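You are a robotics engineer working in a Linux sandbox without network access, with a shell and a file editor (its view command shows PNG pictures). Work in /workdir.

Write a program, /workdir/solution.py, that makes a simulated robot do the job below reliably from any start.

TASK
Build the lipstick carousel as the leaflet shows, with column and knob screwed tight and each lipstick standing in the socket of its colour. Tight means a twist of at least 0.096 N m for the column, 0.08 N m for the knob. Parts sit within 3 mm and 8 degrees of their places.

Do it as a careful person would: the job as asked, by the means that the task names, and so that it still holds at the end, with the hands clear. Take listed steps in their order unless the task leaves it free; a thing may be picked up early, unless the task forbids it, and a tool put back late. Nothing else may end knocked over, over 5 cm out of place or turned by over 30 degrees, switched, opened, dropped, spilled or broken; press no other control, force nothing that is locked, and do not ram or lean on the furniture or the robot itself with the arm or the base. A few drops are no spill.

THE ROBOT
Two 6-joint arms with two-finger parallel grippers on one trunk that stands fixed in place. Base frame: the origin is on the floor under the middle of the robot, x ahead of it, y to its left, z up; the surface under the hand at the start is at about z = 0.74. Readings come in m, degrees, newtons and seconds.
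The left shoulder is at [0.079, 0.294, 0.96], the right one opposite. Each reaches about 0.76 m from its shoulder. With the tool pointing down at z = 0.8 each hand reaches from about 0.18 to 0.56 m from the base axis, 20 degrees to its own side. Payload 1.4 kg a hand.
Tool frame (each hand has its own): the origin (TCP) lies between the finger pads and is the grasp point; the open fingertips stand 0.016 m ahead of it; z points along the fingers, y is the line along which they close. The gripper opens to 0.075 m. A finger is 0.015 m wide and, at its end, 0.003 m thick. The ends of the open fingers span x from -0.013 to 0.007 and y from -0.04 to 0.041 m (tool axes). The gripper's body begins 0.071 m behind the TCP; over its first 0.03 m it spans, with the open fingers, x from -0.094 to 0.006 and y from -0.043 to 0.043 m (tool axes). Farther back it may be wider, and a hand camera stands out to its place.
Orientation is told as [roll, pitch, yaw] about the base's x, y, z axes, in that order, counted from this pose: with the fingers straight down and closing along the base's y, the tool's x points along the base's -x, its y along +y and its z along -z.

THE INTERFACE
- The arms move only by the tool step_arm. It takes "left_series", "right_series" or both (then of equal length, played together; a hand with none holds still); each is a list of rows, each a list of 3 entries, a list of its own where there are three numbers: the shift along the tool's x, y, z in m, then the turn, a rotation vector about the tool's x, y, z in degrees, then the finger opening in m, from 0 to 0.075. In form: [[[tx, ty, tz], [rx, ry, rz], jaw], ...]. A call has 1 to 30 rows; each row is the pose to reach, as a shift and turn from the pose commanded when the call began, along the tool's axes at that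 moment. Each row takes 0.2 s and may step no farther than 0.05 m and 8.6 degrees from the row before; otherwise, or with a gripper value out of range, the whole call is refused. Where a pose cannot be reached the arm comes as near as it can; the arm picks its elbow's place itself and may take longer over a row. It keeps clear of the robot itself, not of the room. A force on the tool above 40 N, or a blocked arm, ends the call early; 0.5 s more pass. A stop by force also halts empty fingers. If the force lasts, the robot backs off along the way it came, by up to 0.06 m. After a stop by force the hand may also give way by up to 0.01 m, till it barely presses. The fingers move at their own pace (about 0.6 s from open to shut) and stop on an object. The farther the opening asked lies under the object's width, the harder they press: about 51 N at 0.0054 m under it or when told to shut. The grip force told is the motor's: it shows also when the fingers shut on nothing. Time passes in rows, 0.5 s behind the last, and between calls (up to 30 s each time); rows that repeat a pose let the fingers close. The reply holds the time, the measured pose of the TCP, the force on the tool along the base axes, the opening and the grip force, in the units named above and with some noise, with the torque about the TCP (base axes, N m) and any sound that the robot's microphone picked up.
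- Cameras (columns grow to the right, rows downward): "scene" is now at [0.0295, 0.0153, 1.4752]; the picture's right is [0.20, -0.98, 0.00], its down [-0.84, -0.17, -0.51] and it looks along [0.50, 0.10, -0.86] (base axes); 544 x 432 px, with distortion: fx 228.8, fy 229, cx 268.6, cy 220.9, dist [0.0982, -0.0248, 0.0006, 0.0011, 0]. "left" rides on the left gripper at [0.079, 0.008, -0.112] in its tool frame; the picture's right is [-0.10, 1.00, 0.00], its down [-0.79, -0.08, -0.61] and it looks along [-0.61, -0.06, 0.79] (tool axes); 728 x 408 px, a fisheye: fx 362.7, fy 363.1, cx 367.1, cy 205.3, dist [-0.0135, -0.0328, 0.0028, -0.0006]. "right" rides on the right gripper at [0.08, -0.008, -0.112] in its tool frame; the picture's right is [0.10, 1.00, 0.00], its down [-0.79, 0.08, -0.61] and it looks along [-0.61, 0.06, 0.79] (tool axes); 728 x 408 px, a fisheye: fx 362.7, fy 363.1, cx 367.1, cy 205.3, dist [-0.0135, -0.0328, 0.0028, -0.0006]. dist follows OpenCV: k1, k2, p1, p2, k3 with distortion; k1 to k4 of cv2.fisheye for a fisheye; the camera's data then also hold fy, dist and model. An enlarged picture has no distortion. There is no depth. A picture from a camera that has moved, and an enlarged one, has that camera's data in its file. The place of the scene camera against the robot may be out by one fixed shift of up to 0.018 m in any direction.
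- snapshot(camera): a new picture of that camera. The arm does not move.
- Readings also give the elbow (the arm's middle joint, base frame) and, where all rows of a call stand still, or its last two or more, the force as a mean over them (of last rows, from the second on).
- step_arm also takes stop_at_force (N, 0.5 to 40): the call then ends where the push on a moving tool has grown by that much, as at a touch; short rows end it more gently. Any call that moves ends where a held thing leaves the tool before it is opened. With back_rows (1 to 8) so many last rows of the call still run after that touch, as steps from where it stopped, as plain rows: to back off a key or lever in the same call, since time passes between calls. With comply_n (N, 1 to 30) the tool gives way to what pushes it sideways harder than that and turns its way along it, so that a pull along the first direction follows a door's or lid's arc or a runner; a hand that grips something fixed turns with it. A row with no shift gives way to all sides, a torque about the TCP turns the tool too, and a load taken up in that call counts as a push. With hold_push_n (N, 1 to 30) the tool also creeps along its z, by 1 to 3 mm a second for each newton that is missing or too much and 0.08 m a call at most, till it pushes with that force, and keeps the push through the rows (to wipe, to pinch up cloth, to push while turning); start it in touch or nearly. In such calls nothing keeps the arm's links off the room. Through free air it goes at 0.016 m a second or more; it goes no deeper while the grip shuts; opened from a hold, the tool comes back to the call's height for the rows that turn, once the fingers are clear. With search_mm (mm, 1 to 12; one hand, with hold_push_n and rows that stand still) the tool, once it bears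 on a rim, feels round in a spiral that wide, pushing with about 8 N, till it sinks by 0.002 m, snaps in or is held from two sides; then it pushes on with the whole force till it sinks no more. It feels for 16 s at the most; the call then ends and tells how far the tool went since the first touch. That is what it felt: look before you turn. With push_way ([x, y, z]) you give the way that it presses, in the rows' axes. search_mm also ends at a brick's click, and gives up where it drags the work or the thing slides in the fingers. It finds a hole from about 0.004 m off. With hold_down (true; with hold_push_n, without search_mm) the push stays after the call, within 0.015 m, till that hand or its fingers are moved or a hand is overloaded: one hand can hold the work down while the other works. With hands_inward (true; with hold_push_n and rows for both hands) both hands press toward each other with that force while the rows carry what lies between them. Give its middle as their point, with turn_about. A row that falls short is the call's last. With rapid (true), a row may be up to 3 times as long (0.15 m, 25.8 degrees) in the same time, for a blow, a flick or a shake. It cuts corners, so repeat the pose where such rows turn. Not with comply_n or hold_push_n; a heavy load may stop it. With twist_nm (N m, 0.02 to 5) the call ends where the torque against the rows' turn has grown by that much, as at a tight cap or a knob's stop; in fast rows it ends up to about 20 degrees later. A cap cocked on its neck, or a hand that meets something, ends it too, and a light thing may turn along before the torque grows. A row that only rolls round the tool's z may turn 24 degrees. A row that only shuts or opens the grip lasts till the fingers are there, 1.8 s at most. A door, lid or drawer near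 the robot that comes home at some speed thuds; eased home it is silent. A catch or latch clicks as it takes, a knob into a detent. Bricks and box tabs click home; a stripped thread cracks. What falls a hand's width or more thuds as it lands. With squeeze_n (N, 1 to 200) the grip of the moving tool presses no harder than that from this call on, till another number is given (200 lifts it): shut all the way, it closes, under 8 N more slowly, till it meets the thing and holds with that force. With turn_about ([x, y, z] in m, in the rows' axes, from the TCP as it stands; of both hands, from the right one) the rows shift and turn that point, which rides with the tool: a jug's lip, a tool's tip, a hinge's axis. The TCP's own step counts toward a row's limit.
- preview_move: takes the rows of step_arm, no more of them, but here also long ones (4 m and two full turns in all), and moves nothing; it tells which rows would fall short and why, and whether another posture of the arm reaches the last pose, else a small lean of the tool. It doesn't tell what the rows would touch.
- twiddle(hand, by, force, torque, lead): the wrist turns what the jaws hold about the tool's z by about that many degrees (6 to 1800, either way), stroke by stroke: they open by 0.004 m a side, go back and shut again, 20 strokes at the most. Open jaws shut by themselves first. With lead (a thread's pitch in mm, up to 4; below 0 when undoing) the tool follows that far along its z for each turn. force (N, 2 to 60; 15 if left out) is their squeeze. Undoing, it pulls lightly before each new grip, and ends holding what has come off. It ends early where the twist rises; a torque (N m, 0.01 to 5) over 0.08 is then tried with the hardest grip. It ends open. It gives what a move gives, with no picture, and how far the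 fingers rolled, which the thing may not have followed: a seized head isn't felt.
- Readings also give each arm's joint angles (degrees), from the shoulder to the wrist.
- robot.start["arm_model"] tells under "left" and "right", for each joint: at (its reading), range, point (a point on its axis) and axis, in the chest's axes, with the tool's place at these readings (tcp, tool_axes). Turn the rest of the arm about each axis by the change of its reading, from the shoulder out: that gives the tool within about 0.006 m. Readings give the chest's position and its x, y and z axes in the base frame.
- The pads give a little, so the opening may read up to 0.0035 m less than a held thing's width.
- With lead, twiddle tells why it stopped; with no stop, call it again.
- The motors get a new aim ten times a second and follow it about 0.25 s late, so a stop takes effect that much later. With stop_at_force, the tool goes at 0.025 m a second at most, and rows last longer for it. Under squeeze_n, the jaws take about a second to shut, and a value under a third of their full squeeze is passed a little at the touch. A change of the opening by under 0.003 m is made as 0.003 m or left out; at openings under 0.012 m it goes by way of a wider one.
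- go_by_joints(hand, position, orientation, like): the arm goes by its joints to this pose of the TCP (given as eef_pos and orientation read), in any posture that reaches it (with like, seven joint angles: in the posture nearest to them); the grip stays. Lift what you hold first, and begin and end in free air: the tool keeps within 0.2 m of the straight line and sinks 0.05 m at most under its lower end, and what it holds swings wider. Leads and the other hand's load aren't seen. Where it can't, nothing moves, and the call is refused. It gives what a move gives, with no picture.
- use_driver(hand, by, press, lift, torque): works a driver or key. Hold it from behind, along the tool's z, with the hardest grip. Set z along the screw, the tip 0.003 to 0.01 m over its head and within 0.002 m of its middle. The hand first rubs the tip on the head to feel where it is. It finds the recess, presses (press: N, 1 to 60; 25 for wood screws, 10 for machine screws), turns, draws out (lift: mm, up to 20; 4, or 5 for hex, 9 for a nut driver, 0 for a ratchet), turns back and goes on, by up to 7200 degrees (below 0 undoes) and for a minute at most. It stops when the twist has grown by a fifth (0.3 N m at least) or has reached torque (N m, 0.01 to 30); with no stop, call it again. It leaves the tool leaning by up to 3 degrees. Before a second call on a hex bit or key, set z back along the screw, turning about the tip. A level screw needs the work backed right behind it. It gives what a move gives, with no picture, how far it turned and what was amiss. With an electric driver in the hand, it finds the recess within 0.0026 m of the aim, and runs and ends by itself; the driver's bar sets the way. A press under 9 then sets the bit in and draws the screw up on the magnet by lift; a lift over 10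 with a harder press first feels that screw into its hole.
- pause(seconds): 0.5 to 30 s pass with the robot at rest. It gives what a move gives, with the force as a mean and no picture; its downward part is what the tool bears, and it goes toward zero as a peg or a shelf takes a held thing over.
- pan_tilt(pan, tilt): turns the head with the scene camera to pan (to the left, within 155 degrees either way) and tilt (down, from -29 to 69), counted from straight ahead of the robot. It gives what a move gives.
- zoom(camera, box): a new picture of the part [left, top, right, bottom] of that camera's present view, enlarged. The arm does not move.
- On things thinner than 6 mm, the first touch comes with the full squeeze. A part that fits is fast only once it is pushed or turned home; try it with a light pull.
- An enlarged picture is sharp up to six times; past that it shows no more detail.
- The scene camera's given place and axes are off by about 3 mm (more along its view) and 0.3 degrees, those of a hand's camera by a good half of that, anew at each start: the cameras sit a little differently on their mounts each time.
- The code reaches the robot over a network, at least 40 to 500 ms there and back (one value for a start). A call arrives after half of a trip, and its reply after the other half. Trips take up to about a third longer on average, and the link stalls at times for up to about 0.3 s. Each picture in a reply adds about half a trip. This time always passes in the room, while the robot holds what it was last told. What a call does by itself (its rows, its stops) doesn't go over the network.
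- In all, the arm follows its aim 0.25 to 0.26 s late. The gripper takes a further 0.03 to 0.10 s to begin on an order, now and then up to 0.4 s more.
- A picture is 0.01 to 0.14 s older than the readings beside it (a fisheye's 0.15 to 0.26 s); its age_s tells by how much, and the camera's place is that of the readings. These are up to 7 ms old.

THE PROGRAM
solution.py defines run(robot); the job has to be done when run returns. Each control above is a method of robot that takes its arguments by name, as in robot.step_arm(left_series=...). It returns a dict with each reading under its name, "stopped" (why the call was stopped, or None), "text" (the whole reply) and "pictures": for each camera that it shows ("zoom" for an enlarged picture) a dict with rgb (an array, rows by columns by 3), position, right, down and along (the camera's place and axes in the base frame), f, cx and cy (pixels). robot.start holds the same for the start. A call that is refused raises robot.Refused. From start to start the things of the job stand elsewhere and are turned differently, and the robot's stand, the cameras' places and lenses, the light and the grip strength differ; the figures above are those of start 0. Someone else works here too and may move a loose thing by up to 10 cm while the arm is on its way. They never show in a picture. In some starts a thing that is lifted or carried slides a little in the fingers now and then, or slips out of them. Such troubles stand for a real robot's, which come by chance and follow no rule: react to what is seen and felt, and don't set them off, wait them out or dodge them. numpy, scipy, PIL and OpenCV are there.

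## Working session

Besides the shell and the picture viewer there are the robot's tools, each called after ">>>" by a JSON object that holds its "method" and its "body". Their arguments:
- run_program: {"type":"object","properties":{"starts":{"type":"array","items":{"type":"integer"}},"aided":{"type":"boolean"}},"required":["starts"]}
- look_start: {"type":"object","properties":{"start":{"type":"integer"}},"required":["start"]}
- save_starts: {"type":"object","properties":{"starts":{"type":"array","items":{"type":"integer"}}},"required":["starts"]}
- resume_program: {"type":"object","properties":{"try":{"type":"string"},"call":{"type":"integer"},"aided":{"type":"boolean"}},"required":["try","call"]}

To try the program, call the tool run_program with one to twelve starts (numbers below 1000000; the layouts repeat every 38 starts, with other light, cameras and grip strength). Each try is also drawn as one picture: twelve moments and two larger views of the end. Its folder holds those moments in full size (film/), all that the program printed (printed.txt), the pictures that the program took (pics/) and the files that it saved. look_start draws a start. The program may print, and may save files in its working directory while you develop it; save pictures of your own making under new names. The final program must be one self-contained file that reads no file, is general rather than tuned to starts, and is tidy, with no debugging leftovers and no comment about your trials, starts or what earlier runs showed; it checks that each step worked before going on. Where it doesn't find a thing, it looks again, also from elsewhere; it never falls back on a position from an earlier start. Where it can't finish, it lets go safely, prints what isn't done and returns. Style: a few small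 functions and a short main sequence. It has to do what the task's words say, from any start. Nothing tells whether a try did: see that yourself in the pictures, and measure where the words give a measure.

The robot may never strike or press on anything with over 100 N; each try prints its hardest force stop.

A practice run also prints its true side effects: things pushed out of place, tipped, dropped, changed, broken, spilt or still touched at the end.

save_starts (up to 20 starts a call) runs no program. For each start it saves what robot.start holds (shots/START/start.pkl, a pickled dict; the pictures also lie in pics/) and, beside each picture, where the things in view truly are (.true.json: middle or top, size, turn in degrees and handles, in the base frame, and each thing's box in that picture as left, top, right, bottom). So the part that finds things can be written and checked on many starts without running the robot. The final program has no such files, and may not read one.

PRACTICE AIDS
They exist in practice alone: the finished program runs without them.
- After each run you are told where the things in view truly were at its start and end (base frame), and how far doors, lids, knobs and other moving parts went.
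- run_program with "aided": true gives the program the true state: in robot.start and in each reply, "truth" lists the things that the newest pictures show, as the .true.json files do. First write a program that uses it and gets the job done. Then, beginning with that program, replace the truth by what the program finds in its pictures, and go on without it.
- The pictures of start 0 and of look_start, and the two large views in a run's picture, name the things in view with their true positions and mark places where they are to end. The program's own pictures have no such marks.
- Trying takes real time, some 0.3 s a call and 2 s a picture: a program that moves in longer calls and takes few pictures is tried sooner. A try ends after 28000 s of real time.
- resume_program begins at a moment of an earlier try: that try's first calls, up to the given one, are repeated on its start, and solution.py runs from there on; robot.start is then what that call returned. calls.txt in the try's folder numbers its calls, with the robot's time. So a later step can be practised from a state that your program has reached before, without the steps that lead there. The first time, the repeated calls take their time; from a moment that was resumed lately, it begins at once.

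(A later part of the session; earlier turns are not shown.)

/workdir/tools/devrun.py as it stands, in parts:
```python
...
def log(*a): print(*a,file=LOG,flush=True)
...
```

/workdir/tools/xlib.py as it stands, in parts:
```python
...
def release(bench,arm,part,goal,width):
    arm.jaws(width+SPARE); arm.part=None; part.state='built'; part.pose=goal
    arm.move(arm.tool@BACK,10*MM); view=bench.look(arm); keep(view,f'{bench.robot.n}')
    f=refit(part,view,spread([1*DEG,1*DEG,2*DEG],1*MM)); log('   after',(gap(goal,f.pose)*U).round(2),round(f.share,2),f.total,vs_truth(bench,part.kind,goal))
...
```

```bash
cd /workdir; cut -c1-230 runs/023_start16/log.txt | sed 's/np.float64//g' | head -150
```

```text
## 9 build_in lower tier call 124 t 0
## 10 build_in divider call 124 t 0
 take divider left call 124 merit -0.0 w 3 at [-16.0,0.0,53.0] tilts 5 5 from [48.0,88.0,0.0] to [-39.0,-22.0,29.0] 0
   part [0.0,-0.0,0.9,0.1,-0.0,-0.0] 0.78/74  ([-0.2, -0.1, 0.1], 0.0, 0)
   grip [0.7,-0.6,0.0,0.9,0.8,0.5] 0.82/38  ([0.0, 0.3, 0.6], 0.5, 1)
   enter True [-0.4,-0.8,-0.0,4.0,-2.3,9.0] [-0.6  0.  11.1]
   let go [-0.3,-0.4,0.1,1.9,-1.1,6.8] [ 3.4 -1.  13.9]
   carousel True [0.2,1.0,0.5] 0.81/389 [0.6,0.5] l foot[0.0,0.0,33.0]y-90t0
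   part [-0.5,0.2,1.8,-0.1,0.3,0.0] 0.49/74  ([5.6, 0.5, -4.0], 0.6, 13)
## 11 build_in divider call 141 t 288
 take divider left call 141 merit -0.0 w 3 at [-16.0,0.0,53.0] tilts 5 5 from [48.0,118.0,0.0] to [-22.0,39.0,29.0] 0
   part [0.0,-0.0,-0.0,0.4,-0.3,-0.0] 0.81/75  ([0.3, -0.3, 0.1], 0.0, 0)
   grip [-0.1,-0.5,-0.2,1.6,-0.5,0.5] 0.84/38  ([0.3, -0.6, -0.4], 0.6, 0)
   enter True [-0.4,-0.5,-0.0,0.3,-0.3,6.0] [-2.6  0.5  0.6]
   let go [-0.7,-0.1,-0.0,-0.1,-0.4,1.0] [-4.9  1.2 -0.8]
   part [0.8,0.4,0.6,-1.0,1.1,-1.1] 0.89/74  ([-0.5, 0.9, -1.1], 0.9, 0)
## 12 build_in divider call 158 t 325
 take divider left call 158 merit -0.0 w 3 at [-13.0,0.0,53.0] tilts 9 9 from [48.0,148.0,0.0] to [22.0,-38.0,29.0] 0
   part [0.0,-0.0,0.3,0.3,0.1,0.0] 0.87/76  ([0.0, 0.0, 0.1], 0.0, 0)
   grip [-0.4,-0.3,-0.2,1.3,-1.3,0.9] 0.87/38  ([0.3, -0.3, -0.3], 0.5, 1)
   enter False [0.3,-10.2,-0.1,4.0,0.3,13.1] [-2.   1.4  3. ]
   grip [0.8,0.6,0.0,-0.2,0.2,0.1] 0.89/38  ([-0.2, -0.6, -0.1], 0.7, 0)
   enter True [-0.3,-0.3,-0.5,1.2,0.1,6.0] [-3.   1.7  0.1]
   let go [-0.5,0.2,-0.5,-0.7,-1.1,0.2] [ 2.6 -0.9 -0.5]
   part [0.4,-0.6,0.3,0.6,0.2,-0.0] 0.54/70  ([-1.2, -0.4, -0.0], 0.7, 5)
## 13 build_in divider call 180 t 371
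 take divider left call 180 merit -0.0 w 3 at [-2.0,0.0,31.0] tilts 7 7 from [48.0,178.0,0.0] to [39.0,23.0,29.0] 0
   part [0.0,-0.0,0.4,0.3,-0.2,-0.0] 0.88/82  ([-0.0, -0.3, 0.2], 0.0, 0)
   grip [0.5,-1.0,-0.2,0.7,0.9,0.1] 0.98/52  ([-0.1, 0.1, 0.3], 1.0, 0)
   enter False [-0.3,-10.0,-0.0,3.6,-0.8,13.0] [ 2.8 -2.1  7.2]
   carousel True [-5.1,0.5,-1.2] 0.80/291 [0.6,-0.5] l foot[0.0,0.0,33.0]y-90t0
   grip [-0.1,0.1,0.1,0.0,0.0,-0.1] 0.94/52  ([0.0, -0.7, 0.5], 0.2, 1)
   enter True [-0.1,-0.5,-0.1,0.7,-0.3,6.4] [-4.4  1.5  0.3]
   let go [0.1,-0.5,-0.1,0.7,0.3,3.0] [-2.1  0.3  1.9]
   part [0.1,0.0,0.2,-0.1,0.4,0.0] 0.81/81  ([-0.3, 0.1, 0.0], 0.1, 0)
## 14 build_in column call 205 t 421
 take column left call 205 merit -0.0 w 25 at [-1.0,0.0,48.0] tilts 10 10 from [-62.0,-108.0,0.0] to [-0.0,-1.0,60.0] 0
   part [0.0,0.0,-0.0,-0.3,-0.1,0.0] 0.84/73  ([-0.2, -0.1, 0.0], 0.0, 0)
   grip [0.2,0.8,-0.0,-0.9,-0.5,-0.7] 0.67/64  ([-0.6, -0.1, 0.2], 0.8, 0)
   enter True [-0.2,-0.1,0.1,0.2,-0.4,0.3] [-2.6  1.3 -1.6]
   let go [-0.3,-0.1,0.1,0.2,-0.5,0.4] [-2.1  1.4 -2.1]
   part [0.0,0.2,0.0,-0.0,0.4,0.4] 0.83/71  ([-0.4, -0.2, 0.4], 0.2, 0)
## 15 screw column call 221 t 454
 stroke left 210.0 deg at [-1.0,0.0,50.0] tilt 7
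   stopped 244 stopped in row 19 (left hand): the torque grew by the amount asked; the commanded pose is now the measured one
   stopped 260 stopped in row 24 (left hand): the torque grew by the amount asked; the commanded pose is now the measured one
   carousel True [-0.6,1.8,1.8] 0.49/244 [1.3,1.0] l foot[1.0,1.0,33.0]y-92t0
   screwed [1.3,1.0,55.4] 0.75/72 r tier[1.0,1.0,39.0]y-156t0 r tier[36.0,-278.0,12.0]y-94t0 column[1.0,1.0,99.0]y-137t0 knob[-143.0,-170.0,2.0]y-111t180 l foot[1.0,1.0,33.0]y-92t0
## 16 build_in upper tier call 265 t 621
 take upper tier left call 265 merit -1.1 w 25 at [-2.0,-5.0,23.0] tilts 39 39 from [36.0,-278.0,0.0] to [1.0,1.0,106.0] 0
   part [0.1,-0.3,-0.3,0.4,-0.6,0.0] 0.65/351  ([0.4, -0.5, -0.2], 0.2, 0)
   carousel True [2.8,-0.3,-1.8] 0.78/82 [1.0,-0.9] l foot[1.0,1.0,33.0]y-92t0
   grip [0.2,-0.3,0.1,-0.5,-0.1,0.2] 0.36/364 UNLOCATED ([-0.5, 0.6, 0.9], 0.9, 1)
   enter True [-0.2,-0.3,0.1,-0.5,-1.0,30.3] [-1.4  0.4  0.5]
   let go [0.3,-0.1,-0.0,-0.3,1.0,0.1] [0.5 2.3 1.7]
   carousel True [-3.1,-0.3,1.3] 0.53/111 [0.8,0.4] l foot[1.0,1.0,33.0]y-92t0
   part [-0.0,0.1,0.3,-0.1,0.6,-0.2] 0.67/347 UNLOCATED ([-0.3, 1.0, -0.5], 0.1, 0)
## 17 build_in knob call 280 t 659
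 take knob right call 280 merit -4.7 w 27 at [10.0,0.0,8.0] tilts 50 41 from [-143.0,-170.0,16.0] to [-147.0,-248.0,2.0] 90
   part [-0.0,-0.0,-0.0,-0.7,-0.3,-0.0] 0.73/74  ([-0.6, -0.0, 0.3], 180.0, 180)
   carousel False [-0.0,0.0,0.0] 0.00/0 [0.8,0.4] l foot[1.0,1.0,33.0]y-92t0
   grip [0.3,0.3,0.0,1.3,-0.5,0.2] 0.74/42  ([-0.3, 0.2, 0.1], 90.8, 91)
   let go [-0.1,-0.2,0.0,0.2,-0.8,-0.1] [ 0.6 -1.7  2.2]
   carousel False [-0.0,0.0,0.0] 0.00/0 [0.8,0.4] l foot[1.0,1.0,33.0]y-92t0
   part [-0.0,-0.0,2.3,-0.1,-1.9,-0.0] 0.51/75  ([3.2, 5.6, -0.0], 90.0, 90)
 take knob right call 295 merit -0.7 w 27 at [-10.0,0.0,18.0] tilts 25 65 from [-147.0,-250.0,2.0] to [1.0,0.0,136.0] 0
 !! see_part call 298: the knob is not where it should be
 found call 335 [('knob', 'l', '[-138.0,-262.0,2.0]', 90, 1)]
 take knob right call 335 merit -0.8 w 27 at [-10.0,0.0,16.0] tilts 23 67 from [-150.0,-255.0,2.0] to [1.0,0.0,136.0] 0
   part [0.0,0.0,-1.0,0.1,0.3,-0.0] 0.82/50  ([-0.4, -0.4, 0.1], 89.9, 90)
   carousel True [-0.6,-7.4,0.4] 0.51/335 [-6.6,0.8] l foot[1.0,1.0,33.0]y-92t0
   grip [-0.2,-2.0,0.1,-0.1,0.4,1.2] 0.76/37 UNLOCATED ([0.2, 0.1, -1.1], 1.5, 2)
   enter False [0.8,-0.6,-0.3,1.6,1.5,4.6] [-2.2 -4.3  0.4]
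   carousel True [0.6,2.4,-0.2] 0.53/317 [-4.2,0.6] l foot[1.0,1.0,33.0]y-92t0
   grip [-0.2,-1.1,0.0,-0.1,0.1,0.1] 0.84/37 UNLOCATED ([0.2, -0.5, -0.9], 1.3, 2)
   enter False [0.5,-0.8,-0.1,1.3,1.5,4.8] [-2.5 -4.8  0.8]
   grip [-0.2,-0.4,0.0,-0.1,-0.0,0.0] 0.89/36 UNLOCATED ([-0.5, 0.6, -0.2], 0.8, 3)
   enter False [0.6,-0.6,-0.2,1.9,0.5,5.0] [-2.2 -4.6 -0.2]
   carousel True [-0.6,0.3,-0.1] 0.54/325 [-4.2,0.6] l foot[1.0,1.0,33.0]y-92t0
   grip [-0.2,0.4,0.0,-0.3,-0.0,-0.1] 0.89/36 UNLOCATED ([-1.2, 0.5, 0.1], 0.0, 3)
   enter False [0.8,-0.9,0.1,-0.0,3.5,4.4] [-2.1 -3.7  1.8]
   carousel True [0.6,-0.5,0.4] 0.54/328 [-4.7,1.0] l foot[1.0,1.0,33.0]y-92t0
   grip [-0.2,-1.2,-0.0,0.0,0.0,0.2] 0.89/36 UNLOCATED ([-1.4, 0.3, 0.1], 1.2, 3)
   enter False [0.2,-0.7,-0.3,1.1,1.2,5.0] [-2.  -3.5 -0.1]
 !! put call 376: the knob does not go in
   carousel False [-0.0,0.0,0.0] 0.00/0 [-4.7,1.0] l foot[1.0,1.0,33.0]y-92t0
   grip [-1.4,-0.8,0.3,0.3,-0.2,0.2] 0.89/37  ([0.4, -0.2, 1.4], 91.2, 93)
   let go [-0.1,0.1,0.2,0.1,-1.1,1.6] [-0.9 -0.8  0.6]
   carousel False [-0.0,0.0,0.0] 0.00/0 [-4.7,1.0] l foot[1.0,1.0,33.0]y-92t0
   part [-0.0,-0.0,1.7,1.6,-1.6,-0.0] 0.56/59  ([1.3, 0.2, -0.0], 90.0, 90)
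 take knob left call 384 merit -0.6 w 27 at [6.0,0.0,26.0] tilts 45 45 from [-141.0,-254.0,2.0] to [-5.0,1.0,136.0] 0
   part [-0.0,-0.0,-0.3,0.3,0.5,0.0] 0.65/51  ([1.7, 0.7, -0.0], 90.0, 90)
   carousel True [0.9,5.7,0.7] 0.89/180 [1.1,1.7] l foot[1.0,1.0,33.0]y-92t0
   grip [-4.7,-0.2,0.2,1.0,-3.0,1.1] 0.78/37  ([0.1, 1.0, 0.5], 4.8, 1)
   enter False [-0.0,1.0,-0.2,-1.4,0.6,4.7] [-3.   1.8  3.1]
   grip [-2.1,0.0,0.1,0.1,-0.4,0.6] 0.84/37  ([0.1, 1.6, 2.5], 1.9, 0)
   enter False [-0.1,0.9,0.1,-1.6,1.0,5.3] [-2.4  1.7  2.6]
   grip [-1.5,0.1,-0.2,-0.1,-0.5,0.3] 0.97/34  ([-0.5, 1.4, 2.8], 1.3, 0)
   enter False [-0.0,1.1,0.3,-2.3,1.0,7.0] [-3.5  5.2  5.6]
   grip [0.8,-0.0,0.0,0.0,0.0,-0.5] 0.92/24  ([-0.8, 1.8, 3.4], 1.5, 0)
   enter False [0.3,1.5,-0.1,-1.9,0.5,7.1] [-4.   1.5  3.7]
   carousel True [-0.5,-0.0,0.9] 0.88/219 [1.0,2.8] l foot[1.0,1.0,33.0]y-93t0
   grip [-1.0,-0.0,-0.1,0.0,-0.6,-0.8] 0.91/33  ([-0.4, 1.3, 3.6], 0.9, 0)
   enter False [0.2,1.6,-0.5,-2.7,0.9,6.3] [-4.   1.5  3.6]
 !! put call 421: the knob does not go in
   carousel False [0.0,0.0,0.0] 0.00/0 [1.0,2.8] l foot[1.0,1.0,33.0]y-93t0
   grip [0.4,0.2,-0.0,-0.0,0.1,-0.3] 0.79/24  ([-0.5, -0.2, 4.0], 0.2, 0)
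   let go [-0.7,-0.2,0.4,1.1,0.2,4.0] [-0.4 -1.9  3.5]
   carousel False [0.0,0.0,0.0] 0.00/0 [1.0,2.8] l foot[1.0,1.0,33.0]y-93t0
   part [0.0,0.0,0.0,1.5,-0.5,0.0] 0.76/45  ([-0.5, -0.5, 0.0], 0.0, 0)
 take knob left call 428 merit -0.1 w 27 at [-2.0,0.0,24.0] tilts 14 14 from [-164.0,375.0,-12.0] to [1.0,3.0,136.0] 0
   part [-0.0,-0.0,-0.0,1.0,1.3,-0.0] 0.71/59  ([0.5, 0.8, 0.0], 0.0, 0)
   carousel True [-0.1,-0.9,-1.5] 0.87/321 [0.1,1.3] l foot[1.0,1.0,33.0]y-93t0
   grip [1.4,2.0,0.1,-0.0,1.2,0.1] 0.69/55  ([-1.4, 0.9, 0.6], 2.4, 0)
   enter False [0.2,-0.5,-0.3,0.5,0.3,4.0] [-3.3  1.5  3.2]
   carousel True [0.2,-4.4,2.0] 0.88/316 [-4.3,3.3] l foot[-4.0,3.0,33.0]y-93t0
   grip [1.0,2.5,-0.0,-0.7,0.4,-0.3] 0.74/54  ([-1.0, 0.5, 0.9], 2.5, 0)
   enter False [0.2,-0.6,0.1,0.6,0.8,4.1] [ 2.6 -1.7  6.4]
   carousel True [0.2,-8.2,2.5] 0.86/323 [-12.5,5.8] l foot[-11.0,5.0,33.0]y-93t0
   grip [0.8,1.6,-0.0,-1.3,0.5,0.2] 0.83/54  ([-1.6, 1.3, 1.1], 1.5, 1)
   enter False [0.2,-0.3,-0.1,-0.2,-0.5,4.8] [-3.5  1.2  6. ]
   carousel False [-0.0,0.0,0.0] 0.25/326 [-12.5,5.8] l foot[-20.0,8.0,33.0]y-93t0
   grip [0.7,1.4,-0.0,-1.2,0.4,-0.2] 0.82/56  ([-2.7, 1.5, 2.3], 1.4, 0)
   enter False [0.0,-0.7,0.1,2.0,0.0,5.4] [-3.4  0.7  6.7]
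   carousel False [-0.0,0.0,0.0] 0.23/312 [-12.5,5.8] l foot[-20.0,8.0,33.0]y-93t0
   grip [1.3,3.6,-0.1,-0.8,0.3,-0.3] 0.79/53  ([-1.5, 1.2, 1.2], 3.6, 2)
   enter False [0.2,-1.2,-0.1,1.9,-0.6,5.8] [-4.3  0.9  7.4]
 !! put call 460: the knob does not go in
   carousel False [-0.0,0.0,0.0] 0.00/0 [-12.5,5.8] l foot[-20.0,8.0,33.0]y-93t0
   grip [1.0,-0.0,0.0,0.0,-0.1,-0.2] 0.89/53  ([0.8, 0.8, 0.0], 1.0, 0)
   let go [0.1,0.2,-0.5,-2.3,1.0,-0.0] [-1.8  2.1  0.7]
   carousel False [-0.0,0.0,0.0] 0.00/0 [-12.5,5.8] l foot[-20.0,8.0,33.0]y-93t0
   part [-0.0,0.0,-0.0,-2.5,-0.0,0.0] 0.74/68  ([0.5, -0.0, 0.0], 0.0, 0)
 take knob left call 467 merit -0.1 w 27 at [-3.0,0.0,25.0] tilts 13 13 from [-167.0,-225.0,-12.0] to [-12.0,6.0,136.0] 0
   part [-0.0,0.0,0.0,-0.2,-0.1,0.0] 0.93/58  ([0.3, -0.1, 0.0], 0.0, 0)
   carousel True [0.6,-8.5,3.4] 0.83/315 [-20.9,9.1] l foot[-20.0,8.0,33.0]y-93t0
   grip [1.3,2.7,0.0,-0.3,0.8,0.1] 0.65/54  ([-1.1, 0.2, -0.1], 2.9, 0)
   enter True [-0.0,-0.5,-0.2,0.8,-0.1,3.5] [-1.4  1.9  5.7]
   let go [-0.2,-0.4,-0.2,0.9,-0.3,3.6] [-2.5  1.6  3.7]
   part [-1.2,-2.6,0.0,1.4,-0.7,2.5] 0.60/60  ([0.1, -0.2, -1.5], 2.9, 0)
 take knob left call 482 merit -0.1 w 27 at [-2.0,0.0,18.0] tilts 15 13 from [-19.0,8.0,139.0] to [-21.0,9.0,136.0] 0
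   part [0.6,2.6,-0.0,-0.9,0.1,1.2] 0.80/61  ([-0.2, -0.3, -0.2], 0.7, 0)
   carousel True [0.1,-3.8,1.2] 0.89/327 [-24.4,10.3] l foot[-24.0,10.0,33.0]y-93t0
   grip [-0.0,3.0,0.0,-0.6,0.1,0.3] 0.76/54  ([0.1, 0.6, -0.4], 2.8, 1)
   enter True [0.2,-0.4,-0.4,0.6,0.5,3.2] [-2.4 -0.2  2. ]
   let go [0.2,-0.4,-0.4,0.6,0.6,3.2] [-2.8  0.6  1.8]
   part [1.1,-1.8,0.1,1.1,0.1,2.5] 0.58/62  ([0.0, 0.4, -1.5], 2.1, 0)
 take knob left call 498 merit -0.1 w 27 at [-2.0,0.0,18.0] tilts 13 13 from [-24.0,11.0,139.0] to [-25.0,11.0,136.0] 0
   part [-1.2,-0.7,-0.0,-0.1,0.5,1.4] 0.77/61  ([-0.2, 1.2, -0.1], 2.6, 0)
   grip [-0.8,3.8,-0.0,-0.5,-0.8,0.4] 0.72/54  ([-1.6, 0.1, -0.2], 3.9, 3)
```

View /workdir/runs/023_start16/film.png

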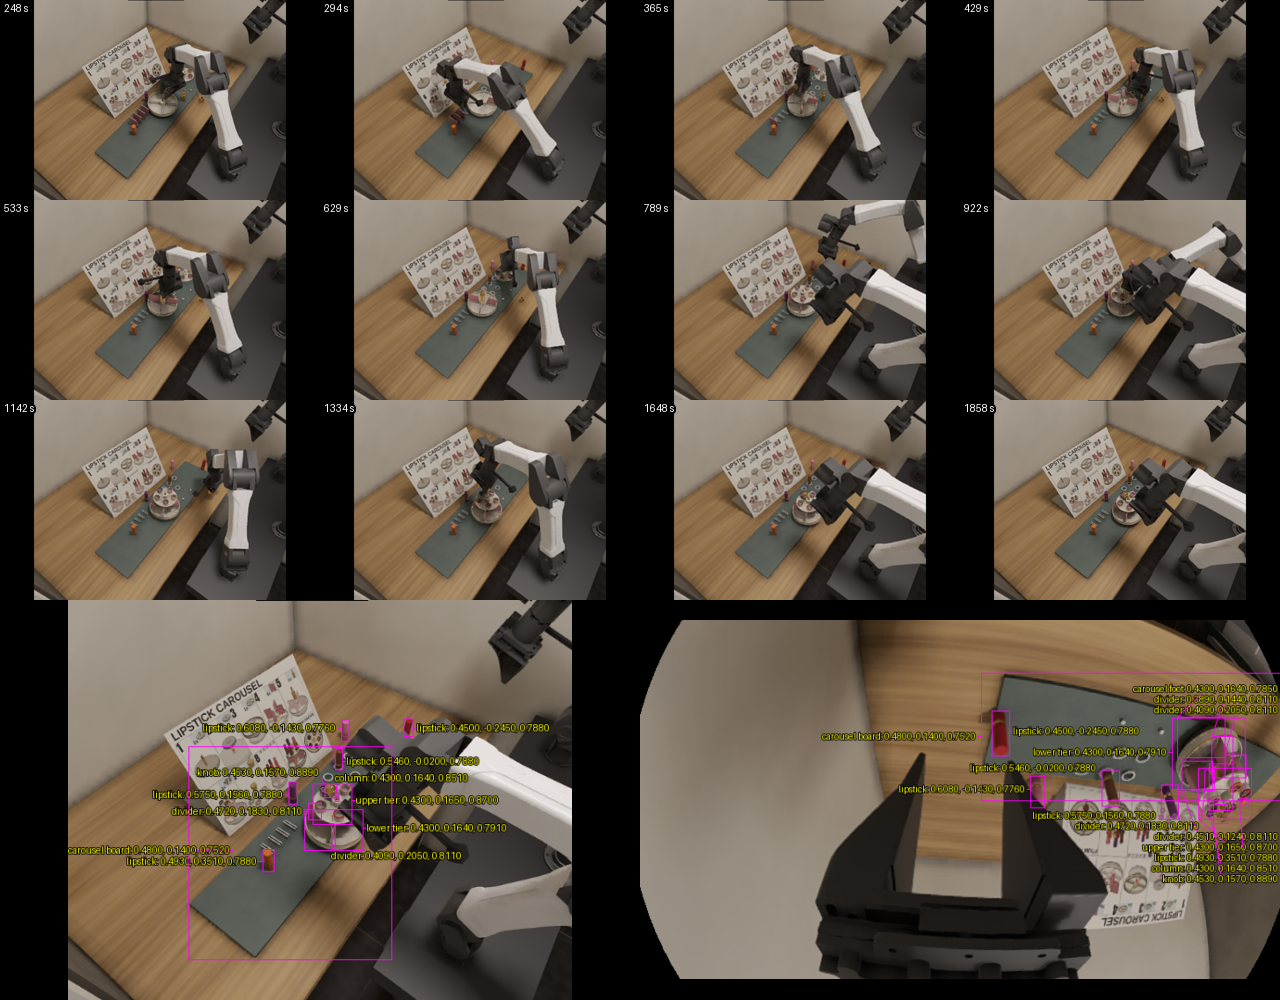

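```bash
cd /workdir
cut -c1-200 runs/023_start16/log.txt | tail -n +151 | head -30; ls runs/023_start16/film
```

```text
   enter False [-0.3,-0.4,-0.1,0.2,0.1,4.1] [-2.3  0.6  1.3]
   carousel False [0.0,0.0,0.0] 0.23/317 [-24.5,10.6] l foot[-32.0,14.0,33.0]y-92t0
   grip [-0.1,2.5,0.0,-0.8,0.2,-0.3] 0.74/54  ([-1.2, 0.7, -0.3], 2.2, 0)
   enter False [-0.5,-0.9,-0.1,2.0,-1.8,4.7] [-0.2 -1.4  4.5]
   carousel False [0.0,0.0,0.0] 0.22/339 [-24.5,10.6] l foot[-32.0,14.0,33.0]y-92t0
   grip [0.3,3.0,0.0,-1.1,0.2,0.3] 0.69/51  ([-1.2, 0.3, 0.2], 2.5, 1)
   enter False [-0.2,-1.0,0.1,3.2,-0.3,5.1] [-2.6  0.9  3.3]
   carousel False [0.0,0.0,0.0] 0.21/342 [-24.5,10.6] l foot[-32.0,14.0,33.0]y-92t0
   grip [0.1,2.1,-0.0,-1.0,-0.1,0.4] 0.78/51  ([-1.2, 0.6, 0.8], 1.8, 0)
   enter False [0.4,-1.2,0.0,4.5,0.3,4.7] [-2.4  0.8  4.1]
   carousel True [3.2,-7.0,3.7] 0.35/336 [-31.4,14.3] l foot[-32.0,14.0,33.0]y-92t0
   grip [-0.1,5.1,0.0,-1.8,-0.1,0.5] 0.89/53  ([-2.0, 0.7, 1.2], 5.0, 5)
   enter True [0.7,-0.2,-0.2,-0.7,0.6,3.4] [-2.9 -0.3  7.6]
   let go [0.7,-0.2,-0.2,-0.7,0.7,3.5] [-4.4 -0.1  7.6]
   carousel True [-2.8,-1.7,0.4] 0.79/285 [-33.1,14.7] l foot[-32.0,14.0,33.0]y-92t0
   part [0.1,1.1,0.0,0.6,-0.4,3.7] 0.79/70  ([-0.2, 0.3, -0.3], 1.2, 0)
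 take knob left call 533 merit -0.0 w 27 at [-2.0,0.0,18.0] tilts 12 13 from [-33.0,14.0,140.0] to [-33.0,15.0,136.0] 0
   part [1.6,-0.3,-0.1,-0.3,1.1,1.1] 0.77/61  ([-0.6, 1.0, 0.8], 1.9, 0)
   carousel True [-0.0,-1.9,1.5] 0.88/324 [-35.1,16.2] l foot[-34.0,15.0,33.0]y-92t0
   grip [-0.4,1.4,0.0,0.0,-0.1,-0.1] 0.70/57  ([-0.8, -0.2, 1.1], 1.4, 2)
   enter False [-0.1,-0.8,0.2,0.7,-0.1,3.9] [0.6 0.2 7.2]
   carousel True [-0.2,-4.0,2.9] 0.86/322 [-39.1,19.1] l foot[-38.0,18.0,33.0]y-92t0
   grip [0.1,3.5,0.0,-1.2,0.3,-0.4] 0.77/57  ([-0.6, 0.4, 0.2], 2.9, 1)
   enter False [0.1,-0.5,-0.2,-0.1,-0.5,4.0] [-2.4  1.6  1.8]
   carousel True [2.3,-2.5,0.9] 0.84/327 [-41.6,20.0] l foot[-40.0,20.0,33.0]y-90t0
   grip [-0.3,2.4,0.0,-0.7,-0.0,0.0] 0.65/55  ([-1.3, 0.4, 0.8], 2.1, 0)
   enter False [0.2,-0.9,-0.0,0.0,-0.4,4.6] [-2.4  1.6  4.5]
   carousel False [0.0,0.0,0.0] 0.24/324 [-41.6,20.0] l foot[-50.0,24.0,33.0]y-89t0
   grip [0.1,2.4,0.0,-1.1,-0.0,-0.4] 0.79/57  ([-1.5, 0.8, 0.7], 1.9, 0)
   enter False [-0.1,-0.8,0.3,1.2,-0.8,5.5] [ 0.4 -0.9  7.6]
00_248s.png
01_294s.png
02_365s.png
03_429s.png
04_533s.png
05_629s.png
06_789s.png
07_922s.png
08_1142s.png
09_1334s.png
10_1648s.png
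11_1858s.png
```

```bash
cd /workdir && wc -l src/* && cat src/10_geometry* src/20_shapes* src/25_parts*
```

```text
  121 src/10_geometry.py
  156 src/20_shapes.py
  112 src/25_parts.py
  285 src/30_vision.py
  175 src/35_finding.py
   57 src/40_gripper.py
  108 src/45_kinematics.py
  201 src/50_arm.py
  122 src/55_grips.py
  127 src/60_bench.py
  117 src/65_search.py
  125 src/68_planning.py
  147 src/70_handling.py
   82 src/80_main.py
 1935 total
"""Builds the lipstick carousel: ring, lower tier, dividers, column, upper tier, knob, lipsticks.

All places are 4x4 poses in the board's frame: the origin is where the post's axis meets the
board's top, x points away from the robot, z up. Lengths are in metres, angles in radians.
"""
import collections
import contextlib
import functools

import cv2
import numpy as np
from scipy import ndimage
from scipy.optimize import linear_sum_assignment
from scipy.sparse.csgraph import dijkstra
from scipy.spatial.distance import cdist
from scipy.spatial.transform import Rotation

MM = 0.001
DEG = np.pi / 180
X, Y, Z = np.eye(3)
HERE = np.eye(4)
RANDOM = np.random.default_rng(0)
inv = np.linalg.inv
norm = np.linalg.norm


# ---------------------------------------------------------------- poses

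def unit(v):
    return v / (norm(v, axis=-1, keepdims=True) + 1e-12)


def pose(turn=(0, 0, 0), at=(0, 0, 0)):
    """Poses from rotation vectors and places; stacks are allowed."""
    turn, at = np.broadcast_arrays(np.asarray(turn, float), np.asarray(at, float))
    T = np.tile(np.eye(4), turn.shape[:-1] + (1, 1))
    T[..., :3, :3] = Rotation.from_rotvec(turn.reshape(-1, 3).copy()).as_matrix().reshape(turn.shape + (3,))
    T[..., :3, 3] = at
    return T


def shift(x=0.0, y=0.0, z=0.0):
    return pose(at=np.stack(np.broadcast_arrays(x, y, z), -1))


def spin(axis, angle):
    return pose(np.multiply.outer(angle, axis))


def frame(z, at, x=X):
    """The pose at a place with this z axis and its x axis as near to the given one as may be."""
    z = unit(np.asarray(z, float))
    y = np.cross(z, x)
    y = unit(y if norm(y) > 1e-3 else np.cross(z, Y + Z / 2))
    T = pose(at=at)
    T[:3, :3] = np.column_stack([np.cross(y, z), y, z])
    return T


def carry(T, points):
    """Points moved by a pose, or by each pose of a stack."""
    points = np.asarray(points, float)
    at = T[..., :3, 3] if points.ndim == 1 else T[..., None, :3, 3]
    return points @ np.swapaxes(T[..., :3, :3], -1, -2) + at


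def nudge(T, twist):
    """A pose turned about its own origin by twist[:3] and shifted by twist[3:], in outer axes."""
    twist = np.asarray(twist, float)
    out = pose(twist[..., :3]) @ T
    out[..., :3, 3] = T[..., :3, 3] + twist[..., 3:]
    return out


def gap(A, B):
    """The twist that nudges A onto B."""
    turn = B[..., :3, :3] @ np.swapaxes(A[..., :3, :3], -1, -2)
    turn = Rotation.from_matrix(turn.reshape(-1, 3, 3)).as_rotvec().reshape(turn.shape[:-1])
    return np.concatenate([turn, B[..., :3, 3] - A[..., :3, 3]], -1)


def between(A, B, step, turn=6 * DEG):
    """Poses on the straight way from A to B, at most a step or a turn apart; B is the last."""
    twist = gap(A, B)
    count = int(np.ceil(max(norm(twist[:3]) / turn, norm(twist[3:]) / step, 1)))
    return nudge(A, np.outer(np.arange(1, count + 1) / count, twist))


def spread(turn, move, axes=np.eye(3)):
    """The covariance of a twist, from standard deviations about and along the given axes."""
    both = np.kron(np.eye(2), axes)
    return both @ np.diag(np.r_[np.ones(3) * turn, np.ones(3) * move] ** 2) @ both.T


def repivot(offset):
    """Maps a twist about one point to the same motion told about a point this much farther on."""
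    A = np.eye(6)
    A[3:, :3] = np.cross(offset, np.eye(3))
    return A


def angle_between(a, b):
    return np.arccos(np.clip(unit(a) @ unit(b), -1, 1))


def wrap(angle, period=2 * np.pi):
    return (angle + period / 2) % period - period / 2


def grid(*axes):
    """All combinations of the given values, one in each row."""
    return np.stack(np.meshgrid(*axes, indexing="ij"), -1).reshape(-1, len(axes))


def circle(count):
    turn = np.arange(count) * 2 * np.pi / count
    return np.column_stack([np.cos(turn), np.sin(turn), 0 * turn])


class Trouble(Exception):
    """A step did not work out."""
# ---------------------------------------------------------------- shapes

class Shape:
    """A rigid thing: solids for clearance and hiding, and the edges by which pictures show it.

    The methods that build it take millimetres. Each edge names the colour on its inner side.
    """

    def __init__(self):
        self.tubes, self.boxes, self.balls = np.zeros((0, 6)), np.zeros((0, 6)), np.zeros((0, 4))
        self.rims, self.flanks, self.bands, self.lines = [], [], [], []
        self.low, self.high = np.zeros(3), np.zeros(3)

    def reach_to(self, low, high):
        self.low, self.high = np.minimum(self.low, low), np.maximum(self.high, high)
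        return self

    def tube(self, outer, low, high, inner=None, at=(0, 0)):
        inner = -outer if inner is None else inner
        row = [*at, (outer + inner) / 2, (outer - inner) / 2, (high + low) / 2, (high - low) / 2]
        self.tubes = np.vstack([self.tubes, np.array(row) * MM])
        return self.reach_to(np.r_[np.subtract(at, outer), low] * MM, np.r_[np.add(at, outer), high] * MM)

    def box(self, low, high):
        low, high = np.minimum(low, high) * MM, np.maximum(low, high) * MM
        self.boxes = np.vstack([self.boxes, np.r_[high + low, high - low] / 2])
        return self.reach_to(low, high)

    def of_balls(self, balls):
        """Rows of x, y, z and radius, in metres."""
        self.balls = balls
        self.low, self.high = (balls[:, :3] - balls[:, 3:]).min(0), (balls[:, :3] + balls[:, 3:]).max(0)
        return self

    def rim(self, radius, height, colour, at=(0, 0), outline=False):
        """A level circle. With a radius below 0 it rims a hole; outline keeps only the far side
        (1) or the near side (-1)."""
        self.rims.append((np.r_[at, height] * MM, radius * MM, colour, outline))
        return self

    def flank(self, start, end, radius, colour, side=None):
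        """The two sides of a round bar as the eye sees them, or only the one toward side."""
        self.flanks.append((np.array(start) * MM, np.array(end) * MM, radius * MM, colour, side))
        return self

    def line(self, start, end, out, colour):
        self.lines.append((np.array(start) * MM, np.array(end) * MM, np.array(out, float), colour))
        return self

    def band(self, radius, low, high, colour):
        """The two edges of a band round a bar of this colour."""
        self.bands += [(radius * MM, low * MM, Z, colour), (radius * MM, high * MM, -Z, colour)]
        return self

    def bar(self, radius, low, high, colour, bevel=0.8):
        """An upright round bar with its whole outline."""
        self.tube(radius, low, high).flank((0, 0, low + 2), (0, 0, high - 2), radius, colour)
        return self.rim(radius, low + bevel, colour, outline=-1).rim(radius, high - bevel, colour, outline=1)

    def distance(self, points):
        """How far points in the shape's own frame lie outside it."""
        p = points.astype(np.float32)[..., None, :]
        best = np.full(points.shape[:-1], 9.0, np.float32)
        if len(self.tubes):
            x, y, middle, wall, level, height = self.tubes.T.astype(np.float32)
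            a = np.abs(np.hypot(p[..., 0] - x, p[..., 1] - y) - middle) - wall
            b = np.abs(p[..., 2] - level) - height
            best = np.where((a > 0) & (b > 0), np.hypot(a, b), np.maximum(a, b)).min(-1)
        if len(self.boxes):
            boxes = self.boxes.astype(np.float32)
            a, b, c = (np.abs(p[..., i] - boxes[:, i]) - boxes[:, i + 3] for i in range(3))
            out = np.sqrt(np.maximum(a, 0) ** 2 + np.maximum(b, 0) ** 2 + np.maximum(c, 0) ** 2)
            best = np.minimum(best, (out + np.minimum(np.maximum(np.maximum(a, b), c), 0)).min(-1))
        if len(self.balls):
            best = np.minimum(best, (cdist(points, self.balls[:, :3]) - self.balls[:, 3]).min(-1))
        return best

    def skin(self):
        """Points on the outside, as balls of no size."""
        points = []
        for x, y, middle, wall, level, height in self.tubes:
            round_it = (middle + wall) * circle(int(8 + (middle + wall) / (2.5 * MM))) + [x, y, level]
            points += [round_it + z * Z for z in np.linspace(-height, height, 2 + int(height / (8 * MM)))]
        for box in self.boxes:
            points.append(box[:3] + grid(*(np.linspace(-a, a, 2 + int(a / (8 * MM))) for a in box[3:])))
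        return np.pad(np.vstack(points), ((0, 0), (0, 1)))

    def edges(self, eye, pitch):
        """Points on the edges, about pitch apart, with directions along and out, and colours."""
        found = []

        def stretch(start, end, out, colour):
            count = int(np.clip(norm(end - start) / pitch, 3, 110))
            points = start + np.outer((np.arange(count) + 0.5) / count, end - start)
            found.append((points, np.tile(unit(end - start), (count, 1)), np.tile(out, (count, 1)), colour))

        for middle, radius, colour, outline in self.rims:
            out = circle(int(np.clip(2 * np.pi * abs(radius) / pitch, 12, 140)))
            if outline:
                facing = ((eye - middle - radius * out) * out).sum(1) > 0
                out = out[facing == (outline * (eye[2] - middle[2]) < 0)]
            found.append((middle + abs(radius) * out, np.cross(Z, out), np.sign(radius) * out, colour))
        for start, end, radius, colour, side in self.flanks:
            along = unit(end - start)
            toward = eye - start - ((eye - start) @ along) * along
            cos = radius / max(norm(toward), radius)
            if cos < 1:
                for sign in (-1, 1):
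                    out = cos * unit(toward) + sign * np.sqrt(1 - cos ** 2) * np.cross(along, unit(toward))
                    if side is None or min(out @ np.transpose(side)) > 0:
                        stretch(start + radius * out, end + radius * out, out, colour)
        for radius, level, out, colour in self.bands:
            front = circle(40)[circle(40) @ unit(eye * [1, 1, 0]) > 0.5]
            found.append((radius * front + level * Z, np.cross(Z, front), np.tile(out, (len(front), 1)), colour))
        for line in self.lines:
            stretch(*line)
        colours = np.concatenate([np.full(len(edge[0]), edge[3], object) for edge in found])
        return *(np.vstack([edge[i] for edge in found]) for i in range(3)), colours


def bounds(shape, T):
    middle, half = carry(T, (shape.high + shape.low) / 2), np.abs(T[:3, :3]) @ (shape.high - shape.low) / 2
    return middle - half, middle + half


def nearby(points, things, reach):
    """Those of the things that come within reach of the box round the points."""
    low, high = points.min(0) - reach, points.max(0) + reach
    return [thing for thing in things for a, b in [bounds(*thing)] if (a < high).all() and (b > low).all()]


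def clearance(points, things, most=30 * MM):
    """The distance from points to the nearest of things, a list of (shape, pose), up to most."""
    flat = points.reshape(-1, 3).astype(np.float32)
    best = np.broadcast_to(most, points.shape[:-1]).astype(np.float32).reshape(-1)
    columns = np.ascontiguousarray(flat.T)
    for shape, T in things:
        low, high = np.float32(bounds(shape, T))[..., None]
        near = np.flatnonzero(((columns + best > low) & (columns - best < high)).all(0))
        if len(near):
            best[near] = np.minimum(best[near], shape.distance((flat[near] - T[:3, 3]) @ T[:3, :3]))
    return best.reshape(points.shape[:-1])


def room_for(balls, poses, things, most=30 * MM):
    """For each pose of a set of balls, how far the set stays clear of things."""
    return (clearance(carry(poses, balls[:, :3]), things, most + balls[:, 3]) - balls[:, 3]).min(-1)


def in_sight(eye, points, things):
    """Which of the points the eye can see past things."""
    if not len(points):
        return np.zeros(0, bool)
    steps = np.r_[1.5, 2.3, 3.2, 4.5, 6, 8, np.arange(10, 40, 2.5), np.arange(40, 110, 4)] * MM
    rays = points[:, None] + steps[:, None] * unit(eye - points)[:, None]
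    return clearance(rays, nearby(rays[:, [0, -1]].reshape(-1, 3), things, 0), 1 * MM).min(1) >= 0
# ---------------------------------------------------------------- the kit, in millimetres

TABLE = -12 * MM
HOLDERS = [(66, -108), (66, -160), (66, -212), (8, -108), (8, -160)]
PEGS = [(-62, -108), (-62, -190)]
RACK = [(48, 88), (48, 118), (48, 148), (48, 178)]


def make_board():
    """The board with its holders, pegs and rack, and the rim of the foot where that belongs."""
    s = Shape().box((-99.3, -389.3, -12), (99.3, 389.3, 0))
    for sign in (-1, 1):
        for level, way in ((-1, Z), (-9, -Z)):
            s.flank((sign * 98.6, -385, level), (sign * 98.6, 385, level), 1, "board", [sign * X, way])
            s.flank((-95, sign * 388.5, level), (95, sign * 388.5, level), 1, "board", [sign * Y, way])
    s.rim(59.8, 14, "bright", outline=1).rim(60.1, 13.7, "bright", outline=-1)
    for at in HOLDERS:
        s.tube(14.8, 0, 7.5, 10.8, at).rim(14.8, 7.8, "bright", at).rim(-10.75, 7.9, "bright", at)
    for at in PEGS:
        s.tube(4.5, 0, 8, at=at).rim(4.5, 8.3, "bright", at)
    for x, y in RACK:
        for sign in (-1, 1):
            s.box((x - 20, y + sign * 2, 0), (x + 20, y + sign * 5, 12))
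    return s


def beyond_board(x, y):
    return np.maximum(np.abs(x) - 0.1, np.abs(y) - 0.39)


BOARD = make_board()
ROOM = (Shape().box((-235, -600, -200), (600, 600, -12)).box((-900, -800, -200), (800, -585, 900))
        .box((-900, 660, -200), (800, 800, 900)).box((570, -800, -200), (800, 800, 900)))
STAND = (Shape().box((-80, -422, 795), (167, 422, 860)).tube(35, 850, 1600, at=(-35, 0))
         .tube(45, 850, 975, at=(60, 300)).tube(45, 850, 975, at=(60, -300)))


def make_foot():
    s = Shape().tube(59.8, 0, 13.7).tube(5, 12, 66)
    return s.rim(59.8, 14, "bright", outline=1).rim(60.1, 13.7, "bright", outline=-1)


def make_ring():
    return Shape().tube(23.9, 0, 7.7, 5.8).rim(23.9, 7.7, "bright").rim(-5.6, 7.7, "bright")


def make_lower_tier():
    s = Shape().tube(77.5, 0, 5, 5.6).tube(77, 0, 19.6, 74.8).tube(13.8, 0, 29.3, 5.6)
    s.rim(77.2, 19.9, "bright").rim(-74.3, 19.9, "bright").rim(78.1, 2, "bright", outline=-1)
    s.rim(13.9, 29.4, "bright").rim(-5.4, 29.5, "bright")
    for way in circle(4):
        for side in np.outer((-1, 1), np.cross(Z, way)):
            s.box(16.8 * way + 2 * side, 73.2 * way + 4.8 * side + 14.6 * Z)
            for off, out in ((1.85, -side), (5, side)):
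                s.line(22 * way + off * side + 14.9 * Z, 68 * way + off * side + 14.9 * Z, out, "bright")
    return s


SOCKETS = 42 * circle(5)[:, :2]


def make_upper_tier():
    s = Shape().tube(57.8, 0, 4.5, 5.6).tube(12.3, 0, 23.5, 5.6)
    s.rim(58, 4.7, "bright", outline=1).rim(58, 3.5, "bright", outline=-1)
    s.rim(12.4, 23.6, "any").rim(-5.4, 23.6, "bright")
    for at in SOCKETS:
        s.tube(13.4, 0, 21.3, 10.8, at)
        for side, level in ((1, 21.6), (-1, 19.5)):
            s.rim(13.7, level, "vivid", at, side).rim(-10.2, level, "vivid", at, side)
    return s


def make_divider():
    s = Shape().box((-25, -1.5, 0), (25, 1.5, 60))
    for y in (-1.5, 1.5):
        s.line((-22, y, 60), (22, y, 60), Z + Y * y, "any")
        for sign in (-1, 1):
            s.line((sign * 25, y, 14), (sign * 25, y, 57), sign * X + Y * y, "any")
    for x, z in grid([-25, 25], [0, 60]):
        s.line((x, -1, z), (x, 1, z), unit(np.array([x, 0, z - 30])), "rose")
    return s


def make_column():
    s = Shape().bar(12.4, 0, 50, "gold").rim(-5.3, 0, "any")
    return s.tube(5, 0, 86).flank((0, 0, 53), (0, 0, 84), 4.9, "gold").rim(4.8, 85.5, "gold", outline=1)


def make_knob():
    s = Shape().tube(13.3, 11.5, 24.2).tube(7, 0, 28).tube(9.6, 0, 16)
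    s.flank((0, 0, 13), (0, 0, 23), 13.5, "gold").flank((0, 0, 1), (0, 0, 7), 9.8, "gold")
    s.rim(13.5, 11.5, "gold", outline=-1).rim(13.3, 24.3, "gold", outline=1).rim(13.4, 24.3, "any", outline=-1)
    return s.rim(9.8, 0.2, "any").rim(-5.45, 0.2, "any")


def make_lipstick(colour):
    s = Shape().tube(10, 0, 72).rim(10, 0.8, colour, outline=-1).rim(10, 71.2, colour, outline=1)
    for low, high in ((2, 18), (29, 70)):
        s.flank((0, 0, low), (0, 0, high), 10, colour)
    return s.band(10.3, 20.5, 26, colour)


def make_leaflet():
    """The sheet, from the middle of its lower edge, with the wedge that it lies on."""
    s = Shape().box((-8, -211, -200), (297, 211, 0)).line((0, -205, 0), (0, 205, 0), -X, "white")
    for sign in (-1, 1):
        s.line((5, sign * 210, 0), (290, sign * 210, 0), sign * Y, "white")
    return s


LEAFLET = make_leaflet()
SLOPE = shift(z=-6 * MM) @ spin(Y, -60 * DEG)
```

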